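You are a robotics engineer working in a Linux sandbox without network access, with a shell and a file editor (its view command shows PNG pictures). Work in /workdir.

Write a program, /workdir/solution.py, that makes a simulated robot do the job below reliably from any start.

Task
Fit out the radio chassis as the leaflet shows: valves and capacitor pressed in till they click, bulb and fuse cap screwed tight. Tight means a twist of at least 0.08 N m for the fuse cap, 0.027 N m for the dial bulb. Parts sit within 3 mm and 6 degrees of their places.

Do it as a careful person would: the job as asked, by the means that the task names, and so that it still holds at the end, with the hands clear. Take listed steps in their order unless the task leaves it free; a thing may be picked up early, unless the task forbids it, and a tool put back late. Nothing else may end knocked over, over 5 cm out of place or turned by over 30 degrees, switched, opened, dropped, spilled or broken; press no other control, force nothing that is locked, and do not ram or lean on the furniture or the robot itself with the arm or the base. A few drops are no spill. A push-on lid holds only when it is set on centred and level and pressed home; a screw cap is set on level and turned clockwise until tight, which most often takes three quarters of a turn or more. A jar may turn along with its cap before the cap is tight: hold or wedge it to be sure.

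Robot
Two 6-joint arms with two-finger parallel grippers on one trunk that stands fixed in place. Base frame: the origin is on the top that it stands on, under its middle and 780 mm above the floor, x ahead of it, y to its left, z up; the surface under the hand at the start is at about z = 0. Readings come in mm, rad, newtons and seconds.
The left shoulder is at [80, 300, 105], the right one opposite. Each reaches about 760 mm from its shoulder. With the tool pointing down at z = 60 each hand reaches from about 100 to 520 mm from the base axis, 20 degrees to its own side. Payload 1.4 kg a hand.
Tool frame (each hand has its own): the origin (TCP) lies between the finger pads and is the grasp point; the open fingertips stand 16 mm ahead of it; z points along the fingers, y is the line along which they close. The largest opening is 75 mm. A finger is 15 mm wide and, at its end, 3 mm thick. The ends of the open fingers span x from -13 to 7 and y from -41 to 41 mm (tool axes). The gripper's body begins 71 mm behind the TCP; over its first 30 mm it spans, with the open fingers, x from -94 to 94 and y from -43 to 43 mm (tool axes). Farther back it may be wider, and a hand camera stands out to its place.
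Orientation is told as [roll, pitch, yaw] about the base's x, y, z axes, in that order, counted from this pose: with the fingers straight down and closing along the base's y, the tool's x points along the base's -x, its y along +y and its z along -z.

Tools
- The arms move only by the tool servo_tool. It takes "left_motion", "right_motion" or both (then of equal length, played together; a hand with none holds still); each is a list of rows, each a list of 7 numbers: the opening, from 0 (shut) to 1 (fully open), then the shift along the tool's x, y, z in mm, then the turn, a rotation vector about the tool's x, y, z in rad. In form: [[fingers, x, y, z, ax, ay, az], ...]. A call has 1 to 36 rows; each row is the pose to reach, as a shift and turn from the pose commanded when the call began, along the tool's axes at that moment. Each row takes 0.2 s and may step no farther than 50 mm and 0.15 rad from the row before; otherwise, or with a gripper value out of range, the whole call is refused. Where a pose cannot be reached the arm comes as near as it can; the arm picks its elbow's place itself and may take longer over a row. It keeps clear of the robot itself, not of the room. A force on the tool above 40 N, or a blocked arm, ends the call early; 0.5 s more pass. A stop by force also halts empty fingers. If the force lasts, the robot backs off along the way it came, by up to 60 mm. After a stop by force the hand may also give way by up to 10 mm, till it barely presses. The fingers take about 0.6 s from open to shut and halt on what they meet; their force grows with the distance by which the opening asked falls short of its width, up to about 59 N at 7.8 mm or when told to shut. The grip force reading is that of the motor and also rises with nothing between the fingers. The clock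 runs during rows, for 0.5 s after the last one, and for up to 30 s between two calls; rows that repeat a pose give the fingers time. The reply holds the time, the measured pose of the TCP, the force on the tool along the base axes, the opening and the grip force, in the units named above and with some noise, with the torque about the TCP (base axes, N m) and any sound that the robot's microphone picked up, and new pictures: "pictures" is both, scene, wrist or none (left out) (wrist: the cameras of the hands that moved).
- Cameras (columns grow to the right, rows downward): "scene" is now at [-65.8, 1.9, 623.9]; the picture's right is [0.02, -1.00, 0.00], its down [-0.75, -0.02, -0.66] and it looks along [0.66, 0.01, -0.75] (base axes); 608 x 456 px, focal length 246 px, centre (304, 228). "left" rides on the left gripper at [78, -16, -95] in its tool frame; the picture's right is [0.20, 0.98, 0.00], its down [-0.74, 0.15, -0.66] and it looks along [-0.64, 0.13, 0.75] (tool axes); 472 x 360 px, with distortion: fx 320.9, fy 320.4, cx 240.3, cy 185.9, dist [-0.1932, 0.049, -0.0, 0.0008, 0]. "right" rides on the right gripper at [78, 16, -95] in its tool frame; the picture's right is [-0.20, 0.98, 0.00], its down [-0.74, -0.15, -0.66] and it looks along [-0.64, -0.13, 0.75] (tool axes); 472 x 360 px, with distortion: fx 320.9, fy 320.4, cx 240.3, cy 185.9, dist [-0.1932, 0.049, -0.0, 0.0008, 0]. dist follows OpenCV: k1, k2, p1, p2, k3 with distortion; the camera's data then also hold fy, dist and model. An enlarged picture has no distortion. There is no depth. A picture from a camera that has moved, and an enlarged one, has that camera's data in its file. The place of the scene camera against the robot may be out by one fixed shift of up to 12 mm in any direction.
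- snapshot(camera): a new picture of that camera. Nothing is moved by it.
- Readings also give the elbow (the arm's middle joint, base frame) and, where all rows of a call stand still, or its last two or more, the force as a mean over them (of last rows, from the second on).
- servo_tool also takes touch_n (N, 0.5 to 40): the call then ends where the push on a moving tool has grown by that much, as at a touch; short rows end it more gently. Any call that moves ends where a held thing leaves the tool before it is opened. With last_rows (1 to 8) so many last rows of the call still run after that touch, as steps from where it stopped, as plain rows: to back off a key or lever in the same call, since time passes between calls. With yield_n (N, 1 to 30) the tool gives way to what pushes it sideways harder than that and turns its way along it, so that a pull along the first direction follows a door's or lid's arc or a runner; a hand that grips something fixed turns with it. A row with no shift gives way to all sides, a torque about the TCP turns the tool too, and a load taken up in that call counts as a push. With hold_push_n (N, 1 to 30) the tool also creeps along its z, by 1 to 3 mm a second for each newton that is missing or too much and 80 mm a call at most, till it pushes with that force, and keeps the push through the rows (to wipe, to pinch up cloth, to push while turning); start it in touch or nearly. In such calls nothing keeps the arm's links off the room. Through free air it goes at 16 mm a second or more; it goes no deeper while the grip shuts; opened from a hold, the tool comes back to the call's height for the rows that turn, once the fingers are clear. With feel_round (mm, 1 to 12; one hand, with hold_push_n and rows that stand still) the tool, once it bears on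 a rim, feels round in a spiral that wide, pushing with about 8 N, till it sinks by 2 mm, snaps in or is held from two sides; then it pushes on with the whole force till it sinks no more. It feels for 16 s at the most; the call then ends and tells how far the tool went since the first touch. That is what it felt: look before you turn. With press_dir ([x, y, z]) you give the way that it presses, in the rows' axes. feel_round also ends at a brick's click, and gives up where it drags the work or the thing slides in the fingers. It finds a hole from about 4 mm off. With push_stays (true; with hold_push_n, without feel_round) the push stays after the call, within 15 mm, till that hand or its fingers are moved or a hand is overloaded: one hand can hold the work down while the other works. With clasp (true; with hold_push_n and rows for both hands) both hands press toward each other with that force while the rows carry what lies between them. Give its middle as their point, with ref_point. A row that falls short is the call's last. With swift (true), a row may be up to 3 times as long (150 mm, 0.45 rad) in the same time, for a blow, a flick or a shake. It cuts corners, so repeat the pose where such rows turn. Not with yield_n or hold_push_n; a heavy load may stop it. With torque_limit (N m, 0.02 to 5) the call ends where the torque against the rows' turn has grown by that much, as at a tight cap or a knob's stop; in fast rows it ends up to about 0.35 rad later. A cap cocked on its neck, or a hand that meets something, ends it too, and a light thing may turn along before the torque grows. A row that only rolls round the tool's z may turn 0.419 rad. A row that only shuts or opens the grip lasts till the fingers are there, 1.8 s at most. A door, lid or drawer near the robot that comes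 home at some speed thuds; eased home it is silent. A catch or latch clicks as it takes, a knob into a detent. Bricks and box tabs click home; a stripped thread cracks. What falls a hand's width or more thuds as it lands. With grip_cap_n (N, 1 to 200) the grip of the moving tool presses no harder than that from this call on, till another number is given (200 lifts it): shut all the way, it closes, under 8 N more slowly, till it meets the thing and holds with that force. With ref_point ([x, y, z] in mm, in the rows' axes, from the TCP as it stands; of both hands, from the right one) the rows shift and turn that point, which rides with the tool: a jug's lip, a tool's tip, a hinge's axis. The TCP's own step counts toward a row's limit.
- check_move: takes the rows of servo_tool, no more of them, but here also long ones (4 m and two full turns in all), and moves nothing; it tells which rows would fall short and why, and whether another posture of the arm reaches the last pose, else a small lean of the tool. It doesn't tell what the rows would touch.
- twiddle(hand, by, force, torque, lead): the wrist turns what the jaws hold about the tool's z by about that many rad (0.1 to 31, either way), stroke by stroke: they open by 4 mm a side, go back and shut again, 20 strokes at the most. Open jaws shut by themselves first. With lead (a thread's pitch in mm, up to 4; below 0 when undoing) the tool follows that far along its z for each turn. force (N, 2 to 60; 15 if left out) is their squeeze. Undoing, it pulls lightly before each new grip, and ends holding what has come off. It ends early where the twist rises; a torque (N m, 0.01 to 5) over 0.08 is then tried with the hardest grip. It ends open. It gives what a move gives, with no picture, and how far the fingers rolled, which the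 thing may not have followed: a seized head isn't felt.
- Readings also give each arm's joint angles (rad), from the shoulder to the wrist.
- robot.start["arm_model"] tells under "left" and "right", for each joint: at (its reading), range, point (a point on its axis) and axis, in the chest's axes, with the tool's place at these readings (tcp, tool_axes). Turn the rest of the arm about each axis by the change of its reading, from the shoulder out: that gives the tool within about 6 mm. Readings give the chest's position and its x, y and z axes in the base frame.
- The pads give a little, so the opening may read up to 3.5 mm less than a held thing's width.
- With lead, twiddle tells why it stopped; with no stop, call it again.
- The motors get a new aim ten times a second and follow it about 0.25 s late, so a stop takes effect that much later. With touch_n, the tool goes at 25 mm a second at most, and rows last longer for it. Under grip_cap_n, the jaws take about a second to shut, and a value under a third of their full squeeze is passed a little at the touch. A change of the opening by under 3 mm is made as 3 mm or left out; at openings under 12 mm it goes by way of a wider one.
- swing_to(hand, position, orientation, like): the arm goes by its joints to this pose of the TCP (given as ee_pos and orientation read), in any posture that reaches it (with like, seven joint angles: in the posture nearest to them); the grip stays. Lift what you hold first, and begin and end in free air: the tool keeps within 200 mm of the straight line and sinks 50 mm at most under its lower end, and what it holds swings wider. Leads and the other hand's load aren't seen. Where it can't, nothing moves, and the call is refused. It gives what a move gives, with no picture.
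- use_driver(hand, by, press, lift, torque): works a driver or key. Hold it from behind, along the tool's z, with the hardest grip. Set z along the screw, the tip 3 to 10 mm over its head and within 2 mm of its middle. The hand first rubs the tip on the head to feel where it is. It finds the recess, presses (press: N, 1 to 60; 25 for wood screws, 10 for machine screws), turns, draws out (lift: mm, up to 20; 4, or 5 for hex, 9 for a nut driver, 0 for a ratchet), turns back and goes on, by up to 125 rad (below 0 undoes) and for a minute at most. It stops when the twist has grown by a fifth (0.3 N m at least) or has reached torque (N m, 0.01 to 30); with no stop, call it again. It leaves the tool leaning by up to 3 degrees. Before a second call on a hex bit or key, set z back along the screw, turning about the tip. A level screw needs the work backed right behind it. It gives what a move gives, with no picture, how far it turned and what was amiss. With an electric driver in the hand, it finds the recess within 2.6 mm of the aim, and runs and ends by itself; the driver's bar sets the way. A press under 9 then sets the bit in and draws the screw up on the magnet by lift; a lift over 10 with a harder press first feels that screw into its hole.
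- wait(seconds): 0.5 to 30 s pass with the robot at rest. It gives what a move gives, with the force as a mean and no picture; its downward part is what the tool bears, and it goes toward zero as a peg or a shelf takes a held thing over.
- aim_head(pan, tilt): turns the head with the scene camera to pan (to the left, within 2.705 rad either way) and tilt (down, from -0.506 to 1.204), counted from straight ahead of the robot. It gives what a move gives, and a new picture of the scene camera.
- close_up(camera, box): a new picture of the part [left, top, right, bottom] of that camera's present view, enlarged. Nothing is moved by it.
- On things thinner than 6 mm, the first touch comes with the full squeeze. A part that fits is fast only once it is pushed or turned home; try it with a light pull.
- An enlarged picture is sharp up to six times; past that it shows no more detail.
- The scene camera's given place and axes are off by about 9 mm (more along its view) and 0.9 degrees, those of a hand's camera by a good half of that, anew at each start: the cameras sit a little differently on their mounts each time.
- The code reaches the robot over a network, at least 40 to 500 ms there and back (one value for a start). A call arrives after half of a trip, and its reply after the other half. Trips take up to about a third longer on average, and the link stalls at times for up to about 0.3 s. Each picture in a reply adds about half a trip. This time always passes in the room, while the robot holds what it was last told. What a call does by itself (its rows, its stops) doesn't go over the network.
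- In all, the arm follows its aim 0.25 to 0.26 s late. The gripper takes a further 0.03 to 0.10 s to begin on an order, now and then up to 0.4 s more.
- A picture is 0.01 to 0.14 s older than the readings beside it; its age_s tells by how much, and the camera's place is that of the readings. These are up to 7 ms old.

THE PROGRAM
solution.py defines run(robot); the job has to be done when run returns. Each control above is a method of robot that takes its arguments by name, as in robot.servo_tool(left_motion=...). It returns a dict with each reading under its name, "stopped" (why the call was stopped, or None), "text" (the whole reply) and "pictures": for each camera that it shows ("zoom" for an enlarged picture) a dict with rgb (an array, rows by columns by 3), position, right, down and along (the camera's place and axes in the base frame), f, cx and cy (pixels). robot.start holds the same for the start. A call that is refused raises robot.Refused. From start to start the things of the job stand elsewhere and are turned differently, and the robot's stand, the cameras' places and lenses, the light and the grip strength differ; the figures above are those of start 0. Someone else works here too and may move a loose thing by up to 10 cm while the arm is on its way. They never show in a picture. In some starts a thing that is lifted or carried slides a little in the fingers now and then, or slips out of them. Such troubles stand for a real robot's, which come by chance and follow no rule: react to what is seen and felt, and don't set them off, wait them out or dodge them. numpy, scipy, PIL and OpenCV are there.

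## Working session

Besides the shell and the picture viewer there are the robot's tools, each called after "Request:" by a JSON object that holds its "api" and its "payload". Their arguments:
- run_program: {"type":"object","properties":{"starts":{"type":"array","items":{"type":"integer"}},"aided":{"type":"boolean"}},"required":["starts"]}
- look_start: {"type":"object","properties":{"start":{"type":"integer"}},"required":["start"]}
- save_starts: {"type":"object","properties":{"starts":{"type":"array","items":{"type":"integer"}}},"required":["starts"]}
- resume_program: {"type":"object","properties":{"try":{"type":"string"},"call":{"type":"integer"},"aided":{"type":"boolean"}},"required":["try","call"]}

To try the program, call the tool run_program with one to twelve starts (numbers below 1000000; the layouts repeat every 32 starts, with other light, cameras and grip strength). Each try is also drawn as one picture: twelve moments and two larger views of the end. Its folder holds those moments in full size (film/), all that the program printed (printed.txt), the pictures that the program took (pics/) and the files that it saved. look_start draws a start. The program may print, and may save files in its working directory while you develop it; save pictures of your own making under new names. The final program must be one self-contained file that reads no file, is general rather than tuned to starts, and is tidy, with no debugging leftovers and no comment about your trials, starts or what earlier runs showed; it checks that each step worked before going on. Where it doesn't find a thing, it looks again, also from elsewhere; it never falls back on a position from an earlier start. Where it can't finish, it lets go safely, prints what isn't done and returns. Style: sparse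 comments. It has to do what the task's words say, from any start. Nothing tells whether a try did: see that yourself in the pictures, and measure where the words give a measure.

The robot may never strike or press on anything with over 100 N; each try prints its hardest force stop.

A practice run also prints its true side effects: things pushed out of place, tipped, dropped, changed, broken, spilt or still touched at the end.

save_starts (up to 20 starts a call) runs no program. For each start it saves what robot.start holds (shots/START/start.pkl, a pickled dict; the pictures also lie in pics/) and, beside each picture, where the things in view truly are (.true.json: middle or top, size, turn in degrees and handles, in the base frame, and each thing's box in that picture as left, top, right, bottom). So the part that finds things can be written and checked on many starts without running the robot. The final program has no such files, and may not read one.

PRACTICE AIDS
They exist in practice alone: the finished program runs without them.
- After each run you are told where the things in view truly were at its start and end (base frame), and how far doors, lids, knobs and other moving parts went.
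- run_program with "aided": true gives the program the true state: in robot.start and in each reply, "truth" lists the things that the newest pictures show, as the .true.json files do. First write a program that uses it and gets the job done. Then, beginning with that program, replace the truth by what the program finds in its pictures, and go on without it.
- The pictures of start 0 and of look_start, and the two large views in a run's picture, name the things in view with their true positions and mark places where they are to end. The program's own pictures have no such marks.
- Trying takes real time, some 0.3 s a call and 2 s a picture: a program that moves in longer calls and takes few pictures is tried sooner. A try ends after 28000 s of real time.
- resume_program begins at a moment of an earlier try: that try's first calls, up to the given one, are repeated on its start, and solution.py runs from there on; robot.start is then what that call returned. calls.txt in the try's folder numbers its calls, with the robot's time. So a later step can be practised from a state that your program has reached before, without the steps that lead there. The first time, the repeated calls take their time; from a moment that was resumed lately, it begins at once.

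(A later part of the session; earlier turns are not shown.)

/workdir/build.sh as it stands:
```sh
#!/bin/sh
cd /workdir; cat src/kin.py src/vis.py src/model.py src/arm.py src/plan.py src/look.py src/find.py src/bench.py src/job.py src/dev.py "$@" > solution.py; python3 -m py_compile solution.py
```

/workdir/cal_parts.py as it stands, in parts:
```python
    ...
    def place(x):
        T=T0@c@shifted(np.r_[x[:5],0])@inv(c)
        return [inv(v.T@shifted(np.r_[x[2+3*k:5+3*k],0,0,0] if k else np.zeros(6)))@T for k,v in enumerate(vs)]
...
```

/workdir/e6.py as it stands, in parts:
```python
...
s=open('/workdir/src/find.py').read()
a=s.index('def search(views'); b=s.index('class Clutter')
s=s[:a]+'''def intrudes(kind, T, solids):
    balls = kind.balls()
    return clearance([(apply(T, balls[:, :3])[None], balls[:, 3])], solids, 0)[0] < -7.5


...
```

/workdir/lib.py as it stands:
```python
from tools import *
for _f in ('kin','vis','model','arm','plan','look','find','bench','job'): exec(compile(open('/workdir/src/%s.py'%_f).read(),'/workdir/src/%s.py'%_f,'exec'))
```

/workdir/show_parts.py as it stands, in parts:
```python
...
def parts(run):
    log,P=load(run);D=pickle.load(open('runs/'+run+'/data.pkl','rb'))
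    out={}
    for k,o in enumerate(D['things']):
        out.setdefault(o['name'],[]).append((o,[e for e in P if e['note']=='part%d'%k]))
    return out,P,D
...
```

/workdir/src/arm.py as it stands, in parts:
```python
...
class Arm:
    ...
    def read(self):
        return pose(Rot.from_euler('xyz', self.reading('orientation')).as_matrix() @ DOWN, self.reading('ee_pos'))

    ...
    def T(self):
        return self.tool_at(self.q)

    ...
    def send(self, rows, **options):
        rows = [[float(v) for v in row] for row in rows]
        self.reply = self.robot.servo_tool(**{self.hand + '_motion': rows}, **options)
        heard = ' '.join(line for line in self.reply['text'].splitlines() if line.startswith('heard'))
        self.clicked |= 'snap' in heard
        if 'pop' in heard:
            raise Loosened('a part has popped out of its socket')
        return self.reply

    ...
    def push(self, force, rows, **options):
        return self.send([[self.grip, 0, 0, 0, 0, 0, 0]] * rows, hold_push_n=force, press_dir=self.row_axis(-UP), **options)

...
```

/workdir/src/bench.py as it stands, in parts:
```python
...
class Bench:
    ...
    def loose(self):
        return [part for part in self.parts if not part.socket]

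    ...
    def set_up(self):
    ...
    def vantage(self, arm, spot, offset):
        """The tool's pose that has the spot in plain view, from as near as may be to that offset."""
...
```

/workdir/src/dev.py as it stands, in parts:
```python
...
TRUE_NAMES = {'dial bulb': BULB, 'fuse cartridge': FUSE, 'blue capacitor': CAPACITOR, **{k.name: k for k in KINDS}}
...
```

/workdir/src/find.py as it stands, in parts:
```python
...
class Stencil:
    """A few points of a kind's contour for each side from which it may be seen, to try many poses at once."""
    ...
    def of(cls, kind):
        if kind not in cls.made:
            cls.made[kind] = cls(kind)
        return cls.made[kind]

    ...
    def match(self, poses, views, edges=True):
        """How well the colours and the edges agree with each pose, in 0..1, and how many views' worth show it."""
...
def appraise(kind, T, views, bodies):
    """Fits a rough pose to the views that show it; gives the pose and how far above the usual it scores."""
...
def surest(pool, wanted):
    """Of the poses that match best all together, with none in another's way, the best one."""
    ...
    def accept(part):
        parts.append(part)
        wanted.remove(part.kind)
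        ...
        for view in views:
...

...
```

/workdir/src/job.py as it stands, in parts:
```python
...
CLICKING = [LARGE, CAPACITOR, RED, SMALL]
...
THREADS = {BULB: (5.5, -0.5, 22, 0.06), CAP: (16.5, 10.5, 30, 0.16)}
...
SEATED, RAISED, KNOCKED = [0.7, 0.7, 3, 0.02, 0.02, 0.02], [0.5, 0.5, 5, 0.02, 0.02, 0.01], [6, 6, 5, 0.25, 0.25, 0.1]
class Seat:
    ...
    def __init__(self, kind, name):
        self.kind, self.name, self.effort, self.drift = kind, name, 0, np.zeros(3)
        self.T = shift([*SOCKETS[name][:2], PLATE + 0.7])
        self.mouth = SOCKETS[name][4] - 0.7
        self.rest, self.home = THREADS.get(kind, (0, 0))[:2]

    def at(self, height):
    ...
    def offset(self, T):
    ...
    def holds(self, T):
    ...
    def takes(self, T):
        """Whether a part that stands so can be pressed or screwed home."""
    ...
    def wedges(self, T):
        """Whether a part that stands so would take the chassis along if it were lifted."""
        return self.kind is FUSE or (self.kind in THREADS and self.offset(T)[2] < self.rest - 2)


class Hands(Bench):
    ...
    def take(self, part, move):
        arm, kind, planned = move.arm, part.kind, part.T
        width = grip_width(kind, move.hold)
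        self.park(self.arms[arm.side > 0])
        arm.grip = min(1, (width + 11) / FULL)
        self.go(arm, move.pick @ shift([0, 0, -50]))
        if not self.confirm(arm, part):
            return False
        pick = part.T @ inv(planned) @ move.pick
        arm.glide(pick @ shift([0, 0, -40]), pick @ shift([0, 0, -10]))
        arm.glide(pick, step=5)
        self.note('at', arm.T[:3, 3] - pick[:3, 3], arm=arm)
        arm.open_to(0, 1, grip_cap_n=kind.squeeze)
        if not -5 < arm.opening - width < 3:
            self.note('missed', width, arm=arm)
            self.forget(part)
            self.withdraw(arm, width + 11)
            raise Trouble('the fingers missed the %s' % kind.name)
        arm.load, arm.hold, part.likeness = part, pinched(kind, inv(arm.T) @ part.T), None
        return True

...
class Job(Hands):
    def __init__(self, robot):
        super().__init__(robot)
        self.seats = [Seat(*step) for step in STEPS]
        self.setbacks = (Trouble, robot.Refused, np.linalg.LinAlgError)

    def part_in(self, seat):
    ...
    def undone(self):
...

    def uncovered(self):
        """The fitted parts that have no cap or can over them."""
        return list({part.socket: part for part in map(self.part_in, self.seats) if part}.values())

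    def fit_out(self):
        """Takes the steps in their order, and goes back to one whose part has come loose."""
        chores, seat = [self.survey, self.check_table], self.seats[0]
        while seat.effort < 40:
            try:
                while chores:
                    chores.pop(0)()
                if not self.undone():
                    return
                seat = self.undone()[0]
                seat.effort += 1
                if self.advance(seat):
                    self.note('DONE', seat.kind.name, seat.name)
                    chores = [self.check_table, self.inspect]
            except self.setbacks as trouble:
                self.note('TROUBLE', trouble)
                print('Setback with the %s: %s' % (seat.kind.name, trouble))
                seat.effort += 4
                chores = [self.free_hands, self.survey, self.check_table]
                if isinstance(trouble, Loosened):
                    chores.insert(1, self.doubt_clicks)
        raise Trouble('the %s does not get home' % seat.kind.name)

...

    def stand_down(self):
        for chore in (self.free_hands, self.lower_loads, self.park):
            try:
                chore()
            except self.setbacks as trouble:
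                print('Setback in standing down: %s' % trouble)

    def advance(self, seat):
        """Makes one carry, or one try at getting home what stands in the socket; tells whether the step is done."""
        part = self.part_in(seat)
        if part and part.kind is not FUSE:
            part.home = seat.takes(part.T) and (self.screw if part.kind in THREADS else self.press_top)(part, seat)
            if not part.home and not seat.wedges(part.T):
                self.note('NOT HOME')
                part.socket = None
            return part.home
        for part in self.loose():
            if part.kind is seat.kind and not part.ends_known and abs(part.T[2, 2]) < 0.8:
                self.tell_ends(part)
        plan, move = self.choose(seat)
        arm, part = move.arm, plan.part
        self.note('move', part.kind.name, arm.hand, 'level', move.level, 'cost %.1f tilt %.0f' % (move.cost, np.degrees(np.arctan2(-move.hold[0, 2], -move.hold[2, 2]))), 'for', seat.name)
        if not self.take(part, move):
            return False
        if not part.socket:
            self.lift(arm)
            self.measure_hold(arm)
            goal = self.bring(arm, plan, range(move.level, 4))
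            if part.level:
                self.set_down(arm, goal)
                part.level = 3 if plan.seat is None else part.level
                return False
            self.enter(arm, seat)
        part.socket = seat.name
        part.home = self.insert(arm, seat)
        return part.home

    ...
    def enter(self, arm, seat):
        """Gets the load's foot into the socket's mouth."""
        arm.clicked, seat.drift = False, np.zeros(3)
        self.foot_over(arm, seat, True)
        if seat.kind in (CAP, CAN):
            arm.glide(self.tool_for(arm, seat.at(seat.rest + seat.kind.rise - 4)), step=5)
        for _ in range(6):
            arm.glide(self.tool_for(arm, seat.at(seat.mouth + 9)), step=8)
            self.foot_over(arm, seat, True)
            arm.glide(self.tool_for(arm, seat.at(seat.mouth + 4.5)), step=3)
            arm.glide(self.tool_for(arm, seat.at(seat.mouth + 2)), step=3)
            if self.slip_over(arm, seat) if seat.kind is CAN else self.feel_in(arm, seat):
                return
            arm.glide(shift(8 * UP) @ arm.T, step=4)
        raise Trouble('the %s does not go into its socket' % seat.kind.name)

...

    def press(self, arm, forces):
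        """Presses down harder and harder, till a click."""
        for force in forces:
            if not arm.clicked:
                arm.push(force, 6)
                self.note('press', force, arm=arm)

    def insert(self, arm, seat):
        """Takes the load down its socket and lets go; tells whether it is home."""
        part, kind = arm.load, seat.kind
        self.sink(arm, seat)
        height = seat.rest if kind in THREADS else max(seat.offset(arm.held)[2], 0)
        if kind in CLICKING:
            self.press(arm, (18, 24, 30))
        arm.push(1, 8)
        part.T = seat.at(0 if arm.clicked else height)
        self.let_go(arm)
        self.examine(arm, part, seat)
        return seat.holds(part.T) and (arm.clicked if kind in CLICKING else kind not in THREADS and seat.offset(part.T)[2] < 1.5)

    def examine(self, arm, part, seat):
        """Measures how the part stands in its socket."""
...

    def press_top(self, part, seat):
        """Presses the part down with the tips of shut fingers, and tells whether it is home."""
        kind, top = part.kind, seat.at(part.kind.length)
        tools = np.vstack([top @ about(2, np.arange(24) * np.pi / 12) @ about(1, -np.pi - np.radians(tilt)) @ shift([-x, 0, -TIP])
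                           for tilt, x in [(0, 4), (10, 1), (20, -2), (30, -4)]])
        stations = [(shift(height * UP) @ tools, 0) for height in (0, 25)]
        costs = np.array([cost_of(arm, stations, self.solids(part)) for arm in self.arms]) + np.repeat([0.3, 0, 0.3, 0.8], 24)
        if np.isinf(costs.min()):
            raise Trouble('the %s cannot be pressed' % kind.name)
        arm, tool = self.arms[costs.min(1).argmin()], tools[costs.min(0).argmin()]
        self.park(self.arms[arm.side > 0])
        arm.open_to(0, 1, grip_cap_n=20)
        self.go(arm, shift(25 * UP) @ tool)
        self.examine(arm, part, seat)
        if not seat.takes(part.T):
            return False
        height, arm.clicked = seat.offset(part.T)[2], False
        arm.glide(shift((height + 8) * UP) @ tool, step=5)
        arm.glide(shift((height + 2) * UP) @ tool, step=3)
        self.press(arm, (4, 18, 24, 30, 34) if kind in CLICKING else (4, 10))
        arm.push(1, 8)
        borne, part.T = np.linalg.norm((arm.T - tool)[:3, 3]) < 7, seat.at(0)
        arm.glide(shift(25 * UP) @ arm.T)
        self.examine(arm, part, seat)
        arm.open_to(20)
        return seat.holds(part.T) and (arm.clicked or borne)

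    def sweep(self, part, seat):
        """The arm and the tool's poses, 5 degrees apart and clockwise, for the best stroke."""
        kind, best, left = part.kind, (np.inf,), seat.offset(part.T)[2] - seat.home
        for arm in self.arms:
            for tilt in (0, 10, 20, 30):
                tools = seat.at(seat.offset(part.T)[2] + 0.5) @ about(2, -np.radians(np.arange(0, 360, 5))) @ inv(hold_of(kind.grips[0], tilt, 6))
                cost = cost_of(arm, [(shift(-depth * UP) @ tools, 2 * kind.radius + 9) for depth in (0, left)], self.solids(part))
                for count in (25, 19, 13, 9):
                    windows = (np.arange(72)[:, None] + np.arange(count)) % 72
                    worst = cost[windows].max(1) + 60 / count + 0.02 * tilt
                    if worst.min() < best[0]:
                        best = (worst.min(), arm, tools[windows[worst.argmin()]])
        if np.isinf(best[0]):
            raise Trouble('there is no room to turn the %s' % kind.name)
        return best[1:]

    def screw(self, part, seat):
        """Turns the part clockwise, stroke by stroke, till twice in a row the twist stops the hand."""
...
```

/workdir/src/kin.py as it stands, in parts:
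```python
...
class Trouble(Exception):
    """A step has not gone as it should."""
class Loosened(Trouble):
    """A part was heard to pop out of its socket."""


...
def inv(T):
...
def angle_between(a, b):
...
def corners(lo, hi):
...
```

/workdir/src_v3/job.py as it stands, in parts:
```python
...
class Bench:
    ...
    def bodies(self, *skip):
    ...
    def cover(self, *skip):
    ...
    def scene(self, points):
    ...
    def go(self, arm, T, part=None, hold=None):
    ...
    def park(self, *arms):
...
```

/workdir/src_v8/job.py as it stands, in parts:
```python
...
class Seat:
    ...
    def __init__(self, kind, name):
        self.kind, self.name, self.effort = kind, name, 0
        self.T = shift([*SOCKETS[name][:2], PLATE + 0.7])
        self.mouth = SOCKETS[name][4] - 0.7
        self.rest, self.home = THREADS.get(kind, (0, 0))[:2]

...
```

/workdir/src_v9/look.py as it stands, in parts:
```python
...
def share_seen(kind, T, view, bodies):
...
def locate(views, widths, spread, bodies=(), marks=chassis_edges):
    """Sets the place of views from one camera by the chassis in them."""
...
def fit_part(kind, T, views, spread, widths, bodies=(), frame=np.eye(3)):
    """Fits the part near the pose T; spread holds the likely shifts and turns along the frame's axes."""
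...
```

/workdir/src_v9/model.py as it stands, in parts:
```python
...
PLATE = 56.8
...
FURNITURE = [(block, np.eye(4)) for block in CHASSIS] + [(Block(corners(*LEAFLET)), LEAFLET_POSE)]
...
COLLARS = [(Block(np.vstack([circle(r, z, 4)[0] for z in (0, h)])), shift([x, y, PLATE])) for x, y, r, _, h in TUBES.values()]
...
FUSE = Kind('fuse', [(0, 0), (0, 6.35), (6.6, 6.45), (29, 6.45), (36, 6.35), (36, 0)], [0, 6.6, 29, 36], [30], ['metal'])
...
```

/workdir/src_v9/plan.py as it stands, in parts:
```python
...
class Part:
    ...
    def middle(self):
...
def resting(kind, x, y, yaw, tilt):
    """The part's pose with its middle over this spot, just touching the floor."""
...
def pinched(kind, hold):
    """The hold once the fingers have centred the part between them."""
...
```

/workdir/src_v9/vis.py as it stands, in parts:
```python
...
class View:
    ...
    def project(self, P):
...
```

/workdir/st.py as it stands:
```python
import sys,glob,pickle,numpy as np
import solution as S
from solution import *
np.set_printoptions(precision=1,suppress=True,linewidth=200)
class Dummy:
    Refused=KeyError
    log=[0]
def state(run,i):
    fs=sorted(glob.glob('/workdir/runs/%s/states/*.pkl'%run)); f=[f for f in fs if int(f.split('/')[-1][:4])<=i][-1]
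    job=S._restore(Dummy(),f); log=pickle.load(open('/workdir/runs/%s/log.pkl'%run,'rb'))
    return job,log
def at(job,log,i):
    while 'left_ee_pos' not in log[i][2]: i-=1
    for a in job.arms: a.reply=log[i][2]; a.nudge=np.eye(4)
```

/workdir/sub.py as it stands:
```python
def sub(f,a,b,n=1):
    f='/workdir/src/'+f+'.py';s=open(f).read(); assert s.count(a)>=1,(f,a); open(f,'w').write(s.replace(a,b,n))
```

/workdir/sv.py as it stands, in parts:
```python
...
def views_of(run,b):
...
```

```bash
cd /workdir; cat > e7.py <<'EOF'
from sub import sub
def cut(f,a,b,new=''):
    f='/workdir/src/'+f+'.py'; s=open(f).read(); i=s.index(a); j=s.index(b,i); open(f,'w').write(s[:i]+new+s[j:])
sub('kin','''    """A part was heard to pop out of its socket."""
''','''    """A part was heard to pop out of its socket while the hand was at this place."""

    def __init__(self, place):
        super().__init__('a part has popped out of its socket')
        self.place = place
''')
sub('arm',"raise Loosened('a part has popped out of its socket')","raise Loosened(self.T[:3, 3])")
sub('job','''        self.kind, self.name, self.effort, self.drift = kind, name, 0, np.zeros(3)
''','''        self.kind, self.name, self.effort = kind, name, 0
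        self.tries, self.clicked, self.drift = 0, False, np.zeros(3)
''')
sub('job','''        return self.kind is FUSE or (self.kind in THREADS and self.offset(T)[2] < self.rest - 2)
''','''        (x, y, z), start = self.offset(T), self.mouth if self.kind is FUSE else self.rest
        return self.kind in (FUSE, *THREADS) and z < start - 2 and np.hypot(x, y) < 4 and T[2, 2] > 0.95
''')
sub('job','''        arm.load, arm.hold, part.likeness = part, pinched(kind, inv(arm.T) @ part.T), None
''','''        arm.load, arm.hold, arm.clicked, part.likeness = part, pinched(kind, inv(arm.T) @ part.T), False, None
''')
sub('job',"self.setbacks = (Trouble, robot.Refused, np.linalg.LinAlgError)","self.setbacks = (Trouble, robot.Refused, ValueError)")
cut('job','    def uncovered(self):','    def fit_out(self):')
sub('job','''                    chores = [self.check_table, self.inspect]
''','''                    seat.tries, chores = 0, [self.check_table, self.inspect]
''')
cut('job','''                if isinstance(trouble, Loosened):''','    def stand_down(self):','''                plugged = [part for part in self.parts if part.socket and part.kind in CLICKING]
                if isinstance(trouble, Loosened) and plugged:
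                    plugged[np.argmin([np.linalg.norm(part.middle - trouble.place) for part in plugged])].home = False
        raise Trouble('the %s does not get home' % seat.kind.name)

    def inspect(self):
        """Looks from close by at each fitted part that the scene camera should show in its place and does not."""
        view = self.scene(corners([-80, -165, PLATE], [80, 165, 150]))
        locate([view], [2, 1, 0.5], (3, 0.005), self.bodies())
        uppermost = {seat.name: (seat, part) for seat in self.seats if (part := self.part_in(seat))}
        for seat, part in uppermost.values():
            if part.home and part.kind not in THREADS and share_seen(part.kind, part.T, view, self.cover(part)) > 0.4:
                fit = fit_part(part.kind, part.T, [view], SEATED, [2, 1.5, 1, 0.5], self.cover(part))
                self.note('inspect', part.kind.name, part.socket, fit.score, fit.count, ((fit.T - part.T) @ part.kind.middle)[:3, 3], angle_between(fit.T[:3, 2], part.T[:3, 2]))
                if fit.score < 0.45:
                    self.look_over(part, seat)

    def look_over(self, part, seat):
        arm = self.arms[int(part.middle[1] < self.stand[1, 3])]
        tool = self.vantage(arm, part.middle, [-110, 40 * arm.side, 200])
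        part.home = False
        if tool is not None:
            self.go(arm, tool)
            self.examine(arm, part, seat)
            part.home = seat.holds(part.T)
            self.park(arm)

''')
cut('job','''        if part and part.kind is not FUSE:''','''        for part in self.loose():
            if part.kind is seat.kind and not''','''        if part and not seat.wedges(part.T) and (seat.tries > 1 or not seat.takes(part.T)):
            self.note('NOT HOME')
            part.socket = None
        elif part and part.kind in THREADS:
            seat.tries += 1
            part.home = self.screw(part, seat)
            return part.home
''')
sub('job','''        part.socket = seat.name
        part.home = self.insert(arm, seat)
''','''        part.socket, seat.tries = seat.name, seat.tries + 1
        part.home = self.insert(arm, seat)
''')
sub('job',"        arm.clicked, seat.drift = False, np.zeros(3)\n","        seat.tries, seat.clicked, seat.drift = 0, False, np.zeros(3)\n")
cut('job','    def press(self, arm, forces):','    def insert(self, arm, seat):','''    def press(self, arm):
        """Presses down harder and harder, till a click."""
        for force in (18, 24, 30):
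            if not arm.clicked:
                arm.push(force, 6)
                self.note('press', force, arm=arm)

''')
sub('job',"self.press(arm, (18, 24, 30))","self.press(arm)")
sub('job','''        part.T = seat.at(0 if arm.clicked else height)
''','''        part.T = seat.at(0 if arm.clicked else height)
        seat.clicked |= arm.clicked
''')
sub('job',"(arm.clicked if kind in CLICKING else kind not","(seat.clicked if kind in CLICKING else kind not")
cut('job','    def press_top(self, part, seat):','    def sweep(self, part, seat):')
EOF
./py e7.py; cat > exp12.py <<'EOF'

_here = _os.getcwd().split('start')[-1].split('_')[0]
if _here == '96':
    _ins2, _press2, _once = Job.insert, Job.press, set()
    def _no_press(self, arm, seat):
        if (seat.kind, seat.name) in _once or seat.kind in THREADS: return _ins2(self, arm, seat)
        _once.add((seat.kind, seat.name)); Job.press = lambda *a: None
        try: _ins2(self, arm, seat)
        finally: Job.press = _press2
        self.note('TEST not home', seat.kind.name)
        return False
    Job.insert = _no_press
if _here == '101':
    _insp, _slip, _once = Job.inspect, Job.slip_over, set()
    def _look_all(self):
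        _insp(self)
        if len(self.undone()) in (0, 5):
            for seat, part in {seat.name: (seat, part) for seat in self.seats if (part := self.part_in(seat))}.values():
                if part.kind not in THREADS: self.look_over(part, seat); self.note('TEST look', part.kind.name, part.home)
    def _pop(self, arm, seat):
        if seat.name == 'middle' and not _once: _once.add(1); raise Loosened(arm.T[:3, 3])
        return _slip(self, arm, seat)
    Job.inspect, Job.slip_over = _look_all, _pop
EOF
./build.sh exp12.py; sed -n '/def fit_out/,/def choose/p' src/job.py; cat tmp/t19.txt
```

```text
    def fit_out(self):
        """Takes the steps in their order, and goes back to one whose part has come loose."""
        chores, seat = [self.survey, self.check_table], self.seats[0]
        while seat.effort < 40:
            try:
                while chores:
                    chores.pop(0)()
                if not self.undone():
                    return
                seat = self.undone()[0]
                seat.effort += 1
                if self.advance(seat):
                    self.note('DONE', seat.kind.name, seat.name)
                    seat.tries, chores = 0, [self.check_table, self.inspect]
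            except self.setbacks as trouble:
                self.note('TROUBLE', trouble)
                print('Setback with the %s: %s' % (seat.kind.name, trouble))
                seat.effort += 4
                chores = [self.free_hands, self.survey, self.check_table]
                plugged = [part for part in self.parts if part.socket and part.kind in CLICKING]
                if isinstance(trouble, Loosened) and plugged:
                    plugged[np.argmin([np.linalg.norm(part.middle - trouble.place) for part in plugged])].home = False
        raise Trouble('the %s does not get home' % seat.kind.name)

    def inspect(self):
        """Looks from close by at each fitted part that the scene camera should show in its place and does not."""
        view = self.scene(corners([-80, -165, PLATE], [80, 165, 150]))
        locate([view], [2, 1, 0.5], (3, 0.005), self.bodies())
        uppermost = {seat.name: (seat, part) for seat in self.seats if (part := self.part_in(seat))}
        for seat, part in uppermost.values():
            if part.home and part.kind not in THREADS and share_seen(part.kind, part.T, view, self.cover(part)) > 0.4:
                fit = fit_part(part.kind, part.T, [view], SEATED, [2, 1.5, 1, 0.5], self.cover(part))
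                self.note('inspect', part.kind.name, part.socket, fit.score, fit.count, ((fit.T - part.T) @ part.kind.middle)[:3, 3], angle_between(fit.T[:3, 2], part.T[:3, 2]))
                if fit.score < 0.45:
                    self.look_over(part, seat)

    def look_over(self, part, seat):
        arm = self.arms[int(part.middle[1] < self.stand[1, 3])]
        tool = self.vantage(arm, part.middle, [-110, 40 * arm.side, 200])
        part.home = False
        if tool is not None:
            self.go(arm, tool)
            self.examine(arm, part, seat)
            part.home = seat.holds(part.T)
            self.park(arm)

    def stand_down(self):
        for chore in (self.free_hands, self.lower_loads, self.park):
            try:
                chore()
            except self.setbacks as trouble:
                print('Setback in standing down: %s' % trouble)

    def advance(self, seat):
        """Makes one carry, or one try at getting home what stands in the socket; tells whether the step is done."""
        part = self.part_in(seat)
        if part and not seat.wedges(part.T) and (seat.tries > 1 or not seat.takes(part.T)):
            self.note('NOT HOME')
            part.socket = None
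        elif part and part.kind in THREADS:
            seat.tries += 1
            part.home = self.screw(part, seat)
            return part.home
        for part in self.loose():
            if part.kind is seat.kind and not part.ends_known and abs(part.T[2, 2]) < 0.8:
                self.tell_ends(part)
        plan, move = self.choose(seat)
        arm, part = move.arm, plan.part
        self.note('move', part.kind.name, arm.hand, 'level', move.level, 'cost %.1f tilt %.0f' % (move.cost, np.degrees(np.arctan2(-move.hold[0, 2], -move.hold[2, 2]))), 'for', seat.name)
        if not self.take(part, move):
            return False
        if not part.socket:
            self.lift(arm)
            self.measure_hold(arm)
            goal = self.bring(arm, plan, range(move.level, 4))
            if part.level:
                self.set_down(arm, goal)
                part.level = 3 if plan.seat is None else part.level
                return False
            self.enter(arm, seat)
        part.socket, seat.tries = seat.name, seat.tries + 1
        part.home = self.insert(arm, seat)
        return part.home

    def choose(self, seat):
```

```bash
cd /workdir; cat > e8.py <<'EOF'
from sub import sub
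sub('job','''            seat.tries += 1
            part.home = self.screw(part, seat)
''','''            part.home = self.screw(part, seat)
            seat.tries += 1
''')
sub('bench',"        self.stand = self.eye = self.head = None\n","        self.stand = self.eye = np.eye(4)\n        self.head = None\n")
EOF
./py e8.py; cat > src/main.py <<'EOF'


def run(robot):
    job = Job(robot)
    try:
        job.set_up()
        job.fit_out()
    except job.setbacks as trouble:
        print('Giving up: %s' % trouble)
    finally:
        job.stand_down()
        for seat in job.undone():
            print('Not done: %s into the socket "%s"' % (seat.kind.name, seat.name))
    if not job.undone():
        print('All %d parts are fitted.' % len(job.seats))
EOF
cat > final.py <<'EOF'
import ast, re, sys, collections
text=''.join(open('/workdir/src/%s.py'%n).read() for n in 'kin vis model arm plan look find bench job main'.split())
text='\n'.join(l for l in text.split('\n') if not l.strip().startswith('self.note(') and '# DEV' not in l)
text=re.sub(r'\n+(# -----)',r'\n\n\n\1',text); text=re.sub(r'(# -----.*\n)\n*(def |class )',r'\1\n\2',text)
open(sys.argv[1],'w').write(text)
tree=ast.parse(text)
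loads=collections.Counter(n.id for n in ast.walk(tree) if isinstance(n,ast.Name) and isinstance(n.ctx,ast.Load))
attrs=collections.Counter(n.attr for n in ast.walk(tree) if isinstance(n,ast.Attribute) and isinstance(n.ctx,ast.Load))
for n in ast.walk(tree):
    if isinstance(n,(ast.FunctionDef,ast.ClassDef)) and not loads[n.name] and not attrs[n.name] and n.name not in('__init__','run'): print('unused def',n.name)
    if isinstance(n,ast.Attribute) and isinstance(n.ctx,ast.Store) and not attrs[n.attr]: print('unused attr',n.attr)
    if isinstance(n,ast.FunctionDef):
        ld={m.id for m in ast.walk(n) if isinstance(m,ast.Name) and isinstance(m.ctx,ast.Load)}
        st={m.id for m in ast.walk(n) if isinstance(m,ast.Name) and isinstance(m.ctx,ast.Store)}|{a.arg for a in n.args.args}
        if st-ld-{'_','self'}: print('unused in',n.name,st-ld-{'_','self'})
for n in tree.body:
    if isinstance(n,ast.Assign):
        for m in ast.walk(n):
            if isinstance(m,ast.Name) and isinstance(m.ctx,ast.Store) and not loads[m.id] and m.id!='_': print('unused global',m.id)
print(len(text.split('\n')),'lines; longest',max(map(len,text.split('\n'))),'; over 140:',sum(len(l)>140 for l in text.split('\n')))
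EOF
./py final.py tmp/final.py; grep -n "note\|DEV\|open(\|truth" tmp/final.py | head; sleep 420; cat tmp/t19.txt
```

```text
unused in search {'merit'}
unused in contour {'eye'}
2107 lines; longest 150 ; over 140: 3
1199:    """Sorts the pixels by colour, and notes how far the view reaches at each."""
022_start32 84 views 18 found 14 low -0.04 cpu 200  FALSE [(-0.15, 'screening can', [117.0, -34.0, 27.0]), (-0.15, 'fuse', [24.0, -493.0, 10.0]), (-0.15, 'fuse', [24.0, -493.0, 10.0])]
022_start34 81 views 18 found 14 low -0.06 cpu 212  FALSE [(-0.15, 'silver coil', [35.0, -492.0, 11.0]), (-0.17, 'fuse', [24.0, -495.0, 7.0]), (-0.17, 'fuse', [24.0, -495.0, 7.0])]
022_start35 84 views 18 found 14 low 0.00 cpu 137  FALSE [(-0.14, 'silver coil', [35.0, -492.0, 10.0]), (-0.15, 'silver coil', [35.0, -492.0, 11.0]), (-0.16, 'fuse', [25.0, -493.0, 9.0])]
022_start36 84 views 18 found 14 low -0.02 cpu 149  FALSE [(-0.15, 'fuse', [54.0, -493.0, 8.0]), (-0.15, 'fuse', [54.0, -493.0, 8.0]), (-0.15, 'fuse', [25.0, -493.0, 9.0])]
```

```bash
cd /workdir; cat > t20.py <<'EOF'
from sv import *
run,b,name=sys.argv[1],int(sys.argv[2]),sys.argv[3]; x,y=map(float,sys.argv[4:6])
job,log,views=views_of(run,b); kind=S.TRUE_NAMES[name]; st=Stencil.of(kind)
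T=resting(kind,x,y,0,0); bodies=FURNITURE+COLLARS[-2:]
T,m=appraise(kind,T,views,bodies); print(m,np.round(st.match(T[None],views),2).ravel())
ims=[]
for v in views:
    m=np.round(st.match(T[None],[v]),2).ravel()
    if m[2]>0.2:
        f=fit_part(kind,T,[v],np.r_[1,1,0.5,[0.01]*3],[1,0.6],bodies)
        print(v.call,m.tolist(),round(f.score,2),f.count); u=v.project((T@kind.middle)[:3,3]).astype(int); r=int(60*v.f/np.linalg.norm(v.T[:3,3]-T[:3,3]))
        im=cv2.copyMakeBorder(v.rgb,r,r,r,r,0)[u[1]:u[1]+2*r,u[0]:u[0]+2*r]; ims.append(cv2.resize(im,(240,240),interpolation=cv2.INTER_CUBIC))
cv2.imwrite('tmp/v.png',np.hstack(ims)[...,::-1])
EOF
./py t20.py 024_start77 83 'screening can' 0 -215; grep -h "survey" runs/02[234]*/notes.txt | grep -oE "[a-z ]+ -0\.(0[7-9]|1[0-9]) \[[^]]*\]" | sort | uniq -c
```

```text
-0.1033014849409355 [0.7 0.7 6. ]
44 [0.68, 0.65, 1.0] 0.69 328
47 [0.18, 0.38, 0.23] 0.73 80
67 [0.19, 0.35, 0.21] 0.45 79
69 [0.5, 0.6, 1.0] 0.55 320
73 [0.59, 0.62, 1.0] 0.6 319
75 [0.37, 0.6, 1.0] 0.44 327
77 [0.74, 0.57, 1.0] 0.49 329
81 [0.17, 0.45, 0.54] 0.56 165
      1  screening can -0.07 [ -0. 202.  45.]
      1  screening can -0.07 [151. 298.  16.]
      1  screening can -0.08 [151. 298.  15.]
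      1  screening can -0.09 [-21. 197.  44.]
      2  screening can -0.11 [  -0. -215.   44.]
      1  screening can -0.12 [-110.  435.   36.]
      1  small valve -0.07 [ 78. 357.  16.]
      1  small valve -0.07 [ 88. 363.  20.]
      1  small valve -0.08 [ 62. 323.  15.]
```

View /workdir/tmp/v.png

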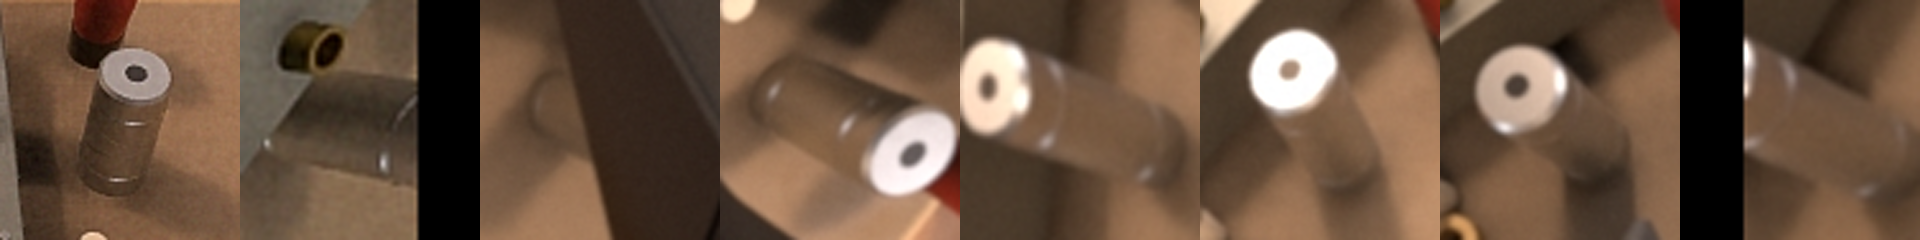

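```bash
cd /workdir; cat > t21.py <<'EOF'
import re,glob,collections,numpy as np
d=collections.defaultdict(list)
for f in sorted(glob.glob('/workdir/runs/02[234]_*/notes.txt')+glob.glob('/workdir/runs/019_*/notes.txt')):
    seen={}
    for l in open(f):
        m=re.match(r'\d+ survey \d+ (.*)',l)
        if m:
            for n,me,c,ax in re.findall(r'([a-z ]+?) (-?\d\.\d\d) \[([^]]*)\] \[([^]]*)\]',m.group(1)):
                c=tuple(np.round(np.array(c.split(),float)/12)); key=(n.strip(),abs(float(ax.split()[2]))>0.8,c)
                seen[key]=min(seen.get(key,9),float(me))
    for (n,up,c),me in seen.items(): d[n,up].append(me)
for k in sorted(d): v=sorted(d[k]); print(k,len(v),'median',np.median(v),v[:7])
EOF
./py t21.py; cat tmp/t19.txt | cut -c1-250
```

```text
('bulb', False) 34 median 0.07 [-0.04, -0.02, -0.01, 0.03, 0.04, 0.05, 0.05]
('capacitor', False) 38 median 0.09 [-0.04, 0.02, 0.03, 0.04, 0.05, 0.07, 0.07]
('capacitor', True) 6 median 0.0 [-0.09, -0.01, -0.01, 0.01, 0.02, 0.04]
('copper coil', False) 11 median 0.02 [-0.02, -0.01, -0.0, 0.01, 0.02, 0.02, 0.02]
('copper coil', True) 23 median 0.06 [-0.04, 0.01, 0.01, 0.02, 0.02, 0.03, 0.03]
('fuse', False) 3 median 0.04 [0.03, 0.04, 0.05]
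('fuse', True) 33 median 0.04 [0.01, 0.01, 0.01, 0.01, 0.01, 0.01, 0.01]
('fuse cap', False) 5 median -0.03 [-0.06, -0.04, -0.03, 0.01, 0.02]
('fuse cap', True) 31 median 0.03 [-0.06, -0.05, -0.04, -0.01, -0.01, -0.0, 0.0]
('large valve', False) 2 median 0.015 [-0.0, 0.03]
('large valve', True) 35 median 0.01 [-0.06, -0.05, -0.04, -0.03, -0.03, -0.02, -0.02]
('red valve', False) 11 median 0.03 [0.0, -0.0, 0.01, 0.01, 0.02, 0.03, 0.03]
('red valve', True) 26 median 0.055 [-0.04, -0.03, 0.0, 0.01, 0.02, 0.02, 0.02]
('screening can', False) 14 median -0.06 [-0.11, -0.11, -0.08, -0.08, -0.07, -0.06, -0.06]
('screening can', True) 94 median -0.025 [-0.13, -0.12, -0.11, -0.1, -0.09, -0.09, -0.08]
('silver coil', False) 13 median 0.01 [-0.02, -0.01, -0.01, -0.01, 0.0, 0.0, 0.01]
('silver coil', True) 23 median 0.05 [0.0, -0.0, 0.01, 0.01, 0.02, 0.02, 0.02]
('small valve', False) 103 median 0.02 [-0.08, -0.07, -0.07, -0.06, -0.06, -0.06, -0.06]
('small valve', True) 12 median -0.015 [-0.05, -0.05, -0.03, -0.03, -0.02, -0.02, -0.01]
022_start32 84 views 18 found 14 low -0.04 cpu 200  FALSE [(-0.15, 'screening can', [117.0, -34.0, 27.0]), (-0.15, 'fuse', [24.0, -493.0, 10.0]), (-0.15, 'fuse', [24.0, -493.0, 10.0])]
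022_start34 81 views 18 found 14 low -0.06 cpu 212  FALSE [(-0.15, 'silver coil', [35.0, -492.0, 11.0]), (-0.17, 'fuse', [24.0, -495.0, 7.0]), (-0.17, 'fuse', [24.0, -495.0, 7.0])]
022_start35 84 views 18 found 14 low 0.00 cpu 137  FALSE [(-0.14, 'silver coil', [35.0, -492.0, 10.0]), (-0.15, 'silver coil', [35.0, -492.0, 11.0]), (-0.16, 'fuse', [25.0, -493.0, 9.0])]
022_start36 84 views 18 found 14 low -0.02 cpu 149  FALSE [(-0.15, 'fuse', [54.0, -493.0, 8.0]), (-0.15, 'fuse', [54.0, -493.0, 8.0]), (-0.15, 'fuse', [25.0, -493.0, 9.0])]
022_start42 82 views 18 found 14 low -0.06 cpu 161  FALSE [(-0.14, 'fuse', [25.0, -493.0, 9.0]), (-0.14, 'fuse', [25.0, -493.0, 9.0]), (-0.15, 'fuse', [54.0, -493.0, 8.0])]
022_start43 77 views 18 found 14 low -0.08 cpu 145  FALSE [(-0.14, 'fuse', [27.0, -494.0, 8.0]), (-0.15, 'fuse', [26.0, -493.0, 8.0]), (-0.17, 'fuse', [56.0, -492.0, 9.0])]
```

```bash
cd /workdir; sleep 575; wc -l tmp/t19.txt
```

```text
14 tmp/t19.txt
```

```bash
cd /workdir; sleep 570; cat tmp/t19.txt | tail -n +7 | cut -c1-260
```

```text
022_start45 83 views 18 found 14 low -0.04 cpu 136  FALSE [(-0.13, 'fuse', [25.0, -493.0, 10.0]), (-0.13, 'fuse', [25.0, -493.0, 10.0]), (-0.16, 'small valve', [-91.0, -506.0, 29.0])]
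022_start46 82 views 18 found 14 low -0.02 cpu 135  FALSE [(-0.13, 'fuse', [24.0, -490.0, 12.0]), (-0.16, 'silver coil', [35.0, -492.0, 10.0]), (-0.16, 'fuse', [25.0, -494.0, 8.0])]
023_start69 87 views 18 found 14 low -0.01 cpu 165  FALSE [(-0.17, 'fuse', [25.0, -493.0, 9.0]), (-0.17, 'fuse', [24.0, -493.0, 9.0]), (-0.18, 'fuse', [54.0, -493.0, 9.0])]
023_start70 87 views 18 found 14 low -0.04 cpu 173  FALSE [(-0.11, 'silver coil', [35.0, -492.0, 10.0]), (-0.15, 'silver coil', [34.0, -492.0, 11.0]), (-0.18, 'fuse', [25.0, -494.0, 10.0])]
023_start71 85 views 18 found 14 low -0.06 cpu 168  FALSE [(-0.16, 'silver coil', [34.0, -493.0, 10.0]), (-0.17, 'fuse', [25.0, -493.0, 9.0]), (-0.17, 'fuse', [24.0, -493.0, 9.0])]
023_start72 83 views 18 found 14 low -0.05 cpu 170  FALSE [(-0.14, 'silver coil', [37.0, -495.0, 8.0]), (-0.15, 'silver coil', [36.0, -495.0, 8.0])]
023_start73 83 views 18 found 14 low -0.04 cpu 138  FALSE [(-0.14, 'silver coil', [36.0, -495.0, 7.0]), (-0.14, 'silver coil', [36.0, -495.0, 7.0]), (-0.16, 'fuse', [25.0, -493.0, 10.0])]
023_start75 79 views 18 found 14 low -0.07 cpu 138  FALSE [(-0.15, 'fuse', [24.0, -490.0, 11.0]), (-0.16, 'silver coil', [35.0, -490.0, 13.0]), (-0.16, 'silver coil', [34.0, -490.0, 13.0])]
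023_start76 77 views 18 found 14 low -0.12 cpu 134  screening can -0.12 [-110.  435.   36.] off 1; FALSE [(-0.16, 'fuse', [54.0, -493.0, 11.0]), (-0.16, 'fuse', [25.0, -493.0, 10.0]), (-0.17, 'silver coil', [35.0, -496.0, 10.0])]
023_start79 84 views 18 found 14 low -0.06 cpu 158  FALSE [(-0.13, 'fuse', [24.0, -494.0, 7.0]), (-0.14, 'fuse', [24.0, -494.0, 7.0]), (-0.15, 'fuse', [54.0, -494.0, 7.0])]
024_start100 85 views 18 found 14 low -0.05 cpu 156  FALSE [(-0.15, 'silver coil', [35.0, -496.0, 7.0]), (-0.15, 'fuse', [25.0, -493.0, 9.0]), (-0.15, 'fuse', [25.0, -493.0, 9.0])]
024_start70 87 views 18 found 14 low -0.05 cpu 143  FALSE [(-0.15, 'silver coil', [34.0, -492.0, 11.0]), (-0.16, 'silver coil', [34.0, -492.0, 11.0]), (-0.16, 'fuse', [24.0, -493.0, 9.0])]
024_start74 83 views 18 found 14 low -0.08 cpu 140  small valve -0.08 [ 62. 323.  15.] off 6; FALSE [(-0.12, 'silver coil', [36.0, -495.0, 7.0]), (-0.13, 'silver coil', [36.0, -495.0, 7.0]), (-0.15, 'fuse', [25.0, -493.0, 9.0])]
024_start77 83 views 18 found 14 low -0.11 cpu 137  screening can -0.11 [   0. -215.   43.] off 1; FALSE [(-0.18, 'fuse', [24.0, -493.0, 9.0])]
```

```bash
cd /workdir; pkill -f t19.py; tail -n +21 tmp/t19.txt | cut -c1-220; cat > e9.py <<'EOF'
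from sub import sub
sub('model','''    Where both ends have the same shape, spot is the height and radius of the dark spot that one of them has."""

    def __init__(self, name, outline, marks, grips, zones, core=None, spot=None, square=False, rise=35, squeeze=200):
''','''    Where both ends have the same shape, spot is the height and radius of the dark spot that one of them has.
    Glass and mirrors show a fainter outline: usual is how well the part matches a picture."""

    def __init__(self, name, outline, marks, grips, zones, core=None, spot=None, square=False, rise=35, squeeze=200, usual=0.77):
''')
sub('model','''        self.spot, self.rise, self.squeeze = spot, rise, squeeze
        self.usual = 0.67 if core else 0.73 if 'metal' == zones[-1] else 0.77  # how well it matches a picture
''','''        self.spot, self.rise, self.squeeze, self.usual = spot, rise, squeeze, usual
''')
sub('model',"core=(23.4, 45.6, 8.1, 5.4, (53.5, 9.6)))","core=(23.4, 45.6, 8.1, 5.4, (53.5, 9.6)), usual=0.66)")
sub('model',"core=(23.1, 74.3, 12.4, 8.1, (80, 12.9)))","core=(23.1, 74.3, 12.4, 8.1, (80, 12.9)), usual=0.66)")
sub('model',"['dark', 0, 'metal'], rise=72)","['dark', 0, 'metal'], rise=72, usual=0.68)")
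sub('find','''            kind, T, merit = surest(good, wanted)
            accept(Part(kind, T))
            parts[-1].merit = merit  # DEV
''','''            kind, T = surest(good, wanted)
            accept(Part(kind, T))
            parts[-1].merit = [e[2] for e in good if e[1] is T][0]  # DEV
''')
sub('find',"    return pool[np.argmax(worth * chosen)]\n","    return pool[np.argmax(worth * chosen)][:2]\n")
EOF
./py e9.py; ./build.sh exp12.py; timeout 500 ./py t19.py 1 024_start98 023_start76
```

```text
024_start96 84 views 18 found 14 low -0.07 cpu 147  small valve -0.07 [ 78. 357.  16.] off 5; FALSE [(-0.16, 'fuse', [24.0, -493.0, 10.0]), (-0.16, 'fuse', [24.0, -493.0, 10.0]), (-0.19, 'silver coil', [-156.0, -462.0, 2
024_start98 81 views 18 found 14 low -0.02 cpu 140  FALSE [(-0.18, 'small valve', [-153.0, -505.0, 32.0]), (-0.18, 'fuse', [25.0, -494.0, 9.0]), (-0.19, 'small valve', [-88.0, -506.0, 34.0])]
023_start76 77 views 18 found 14 low -0.07 cpu 134  FALSE []
```

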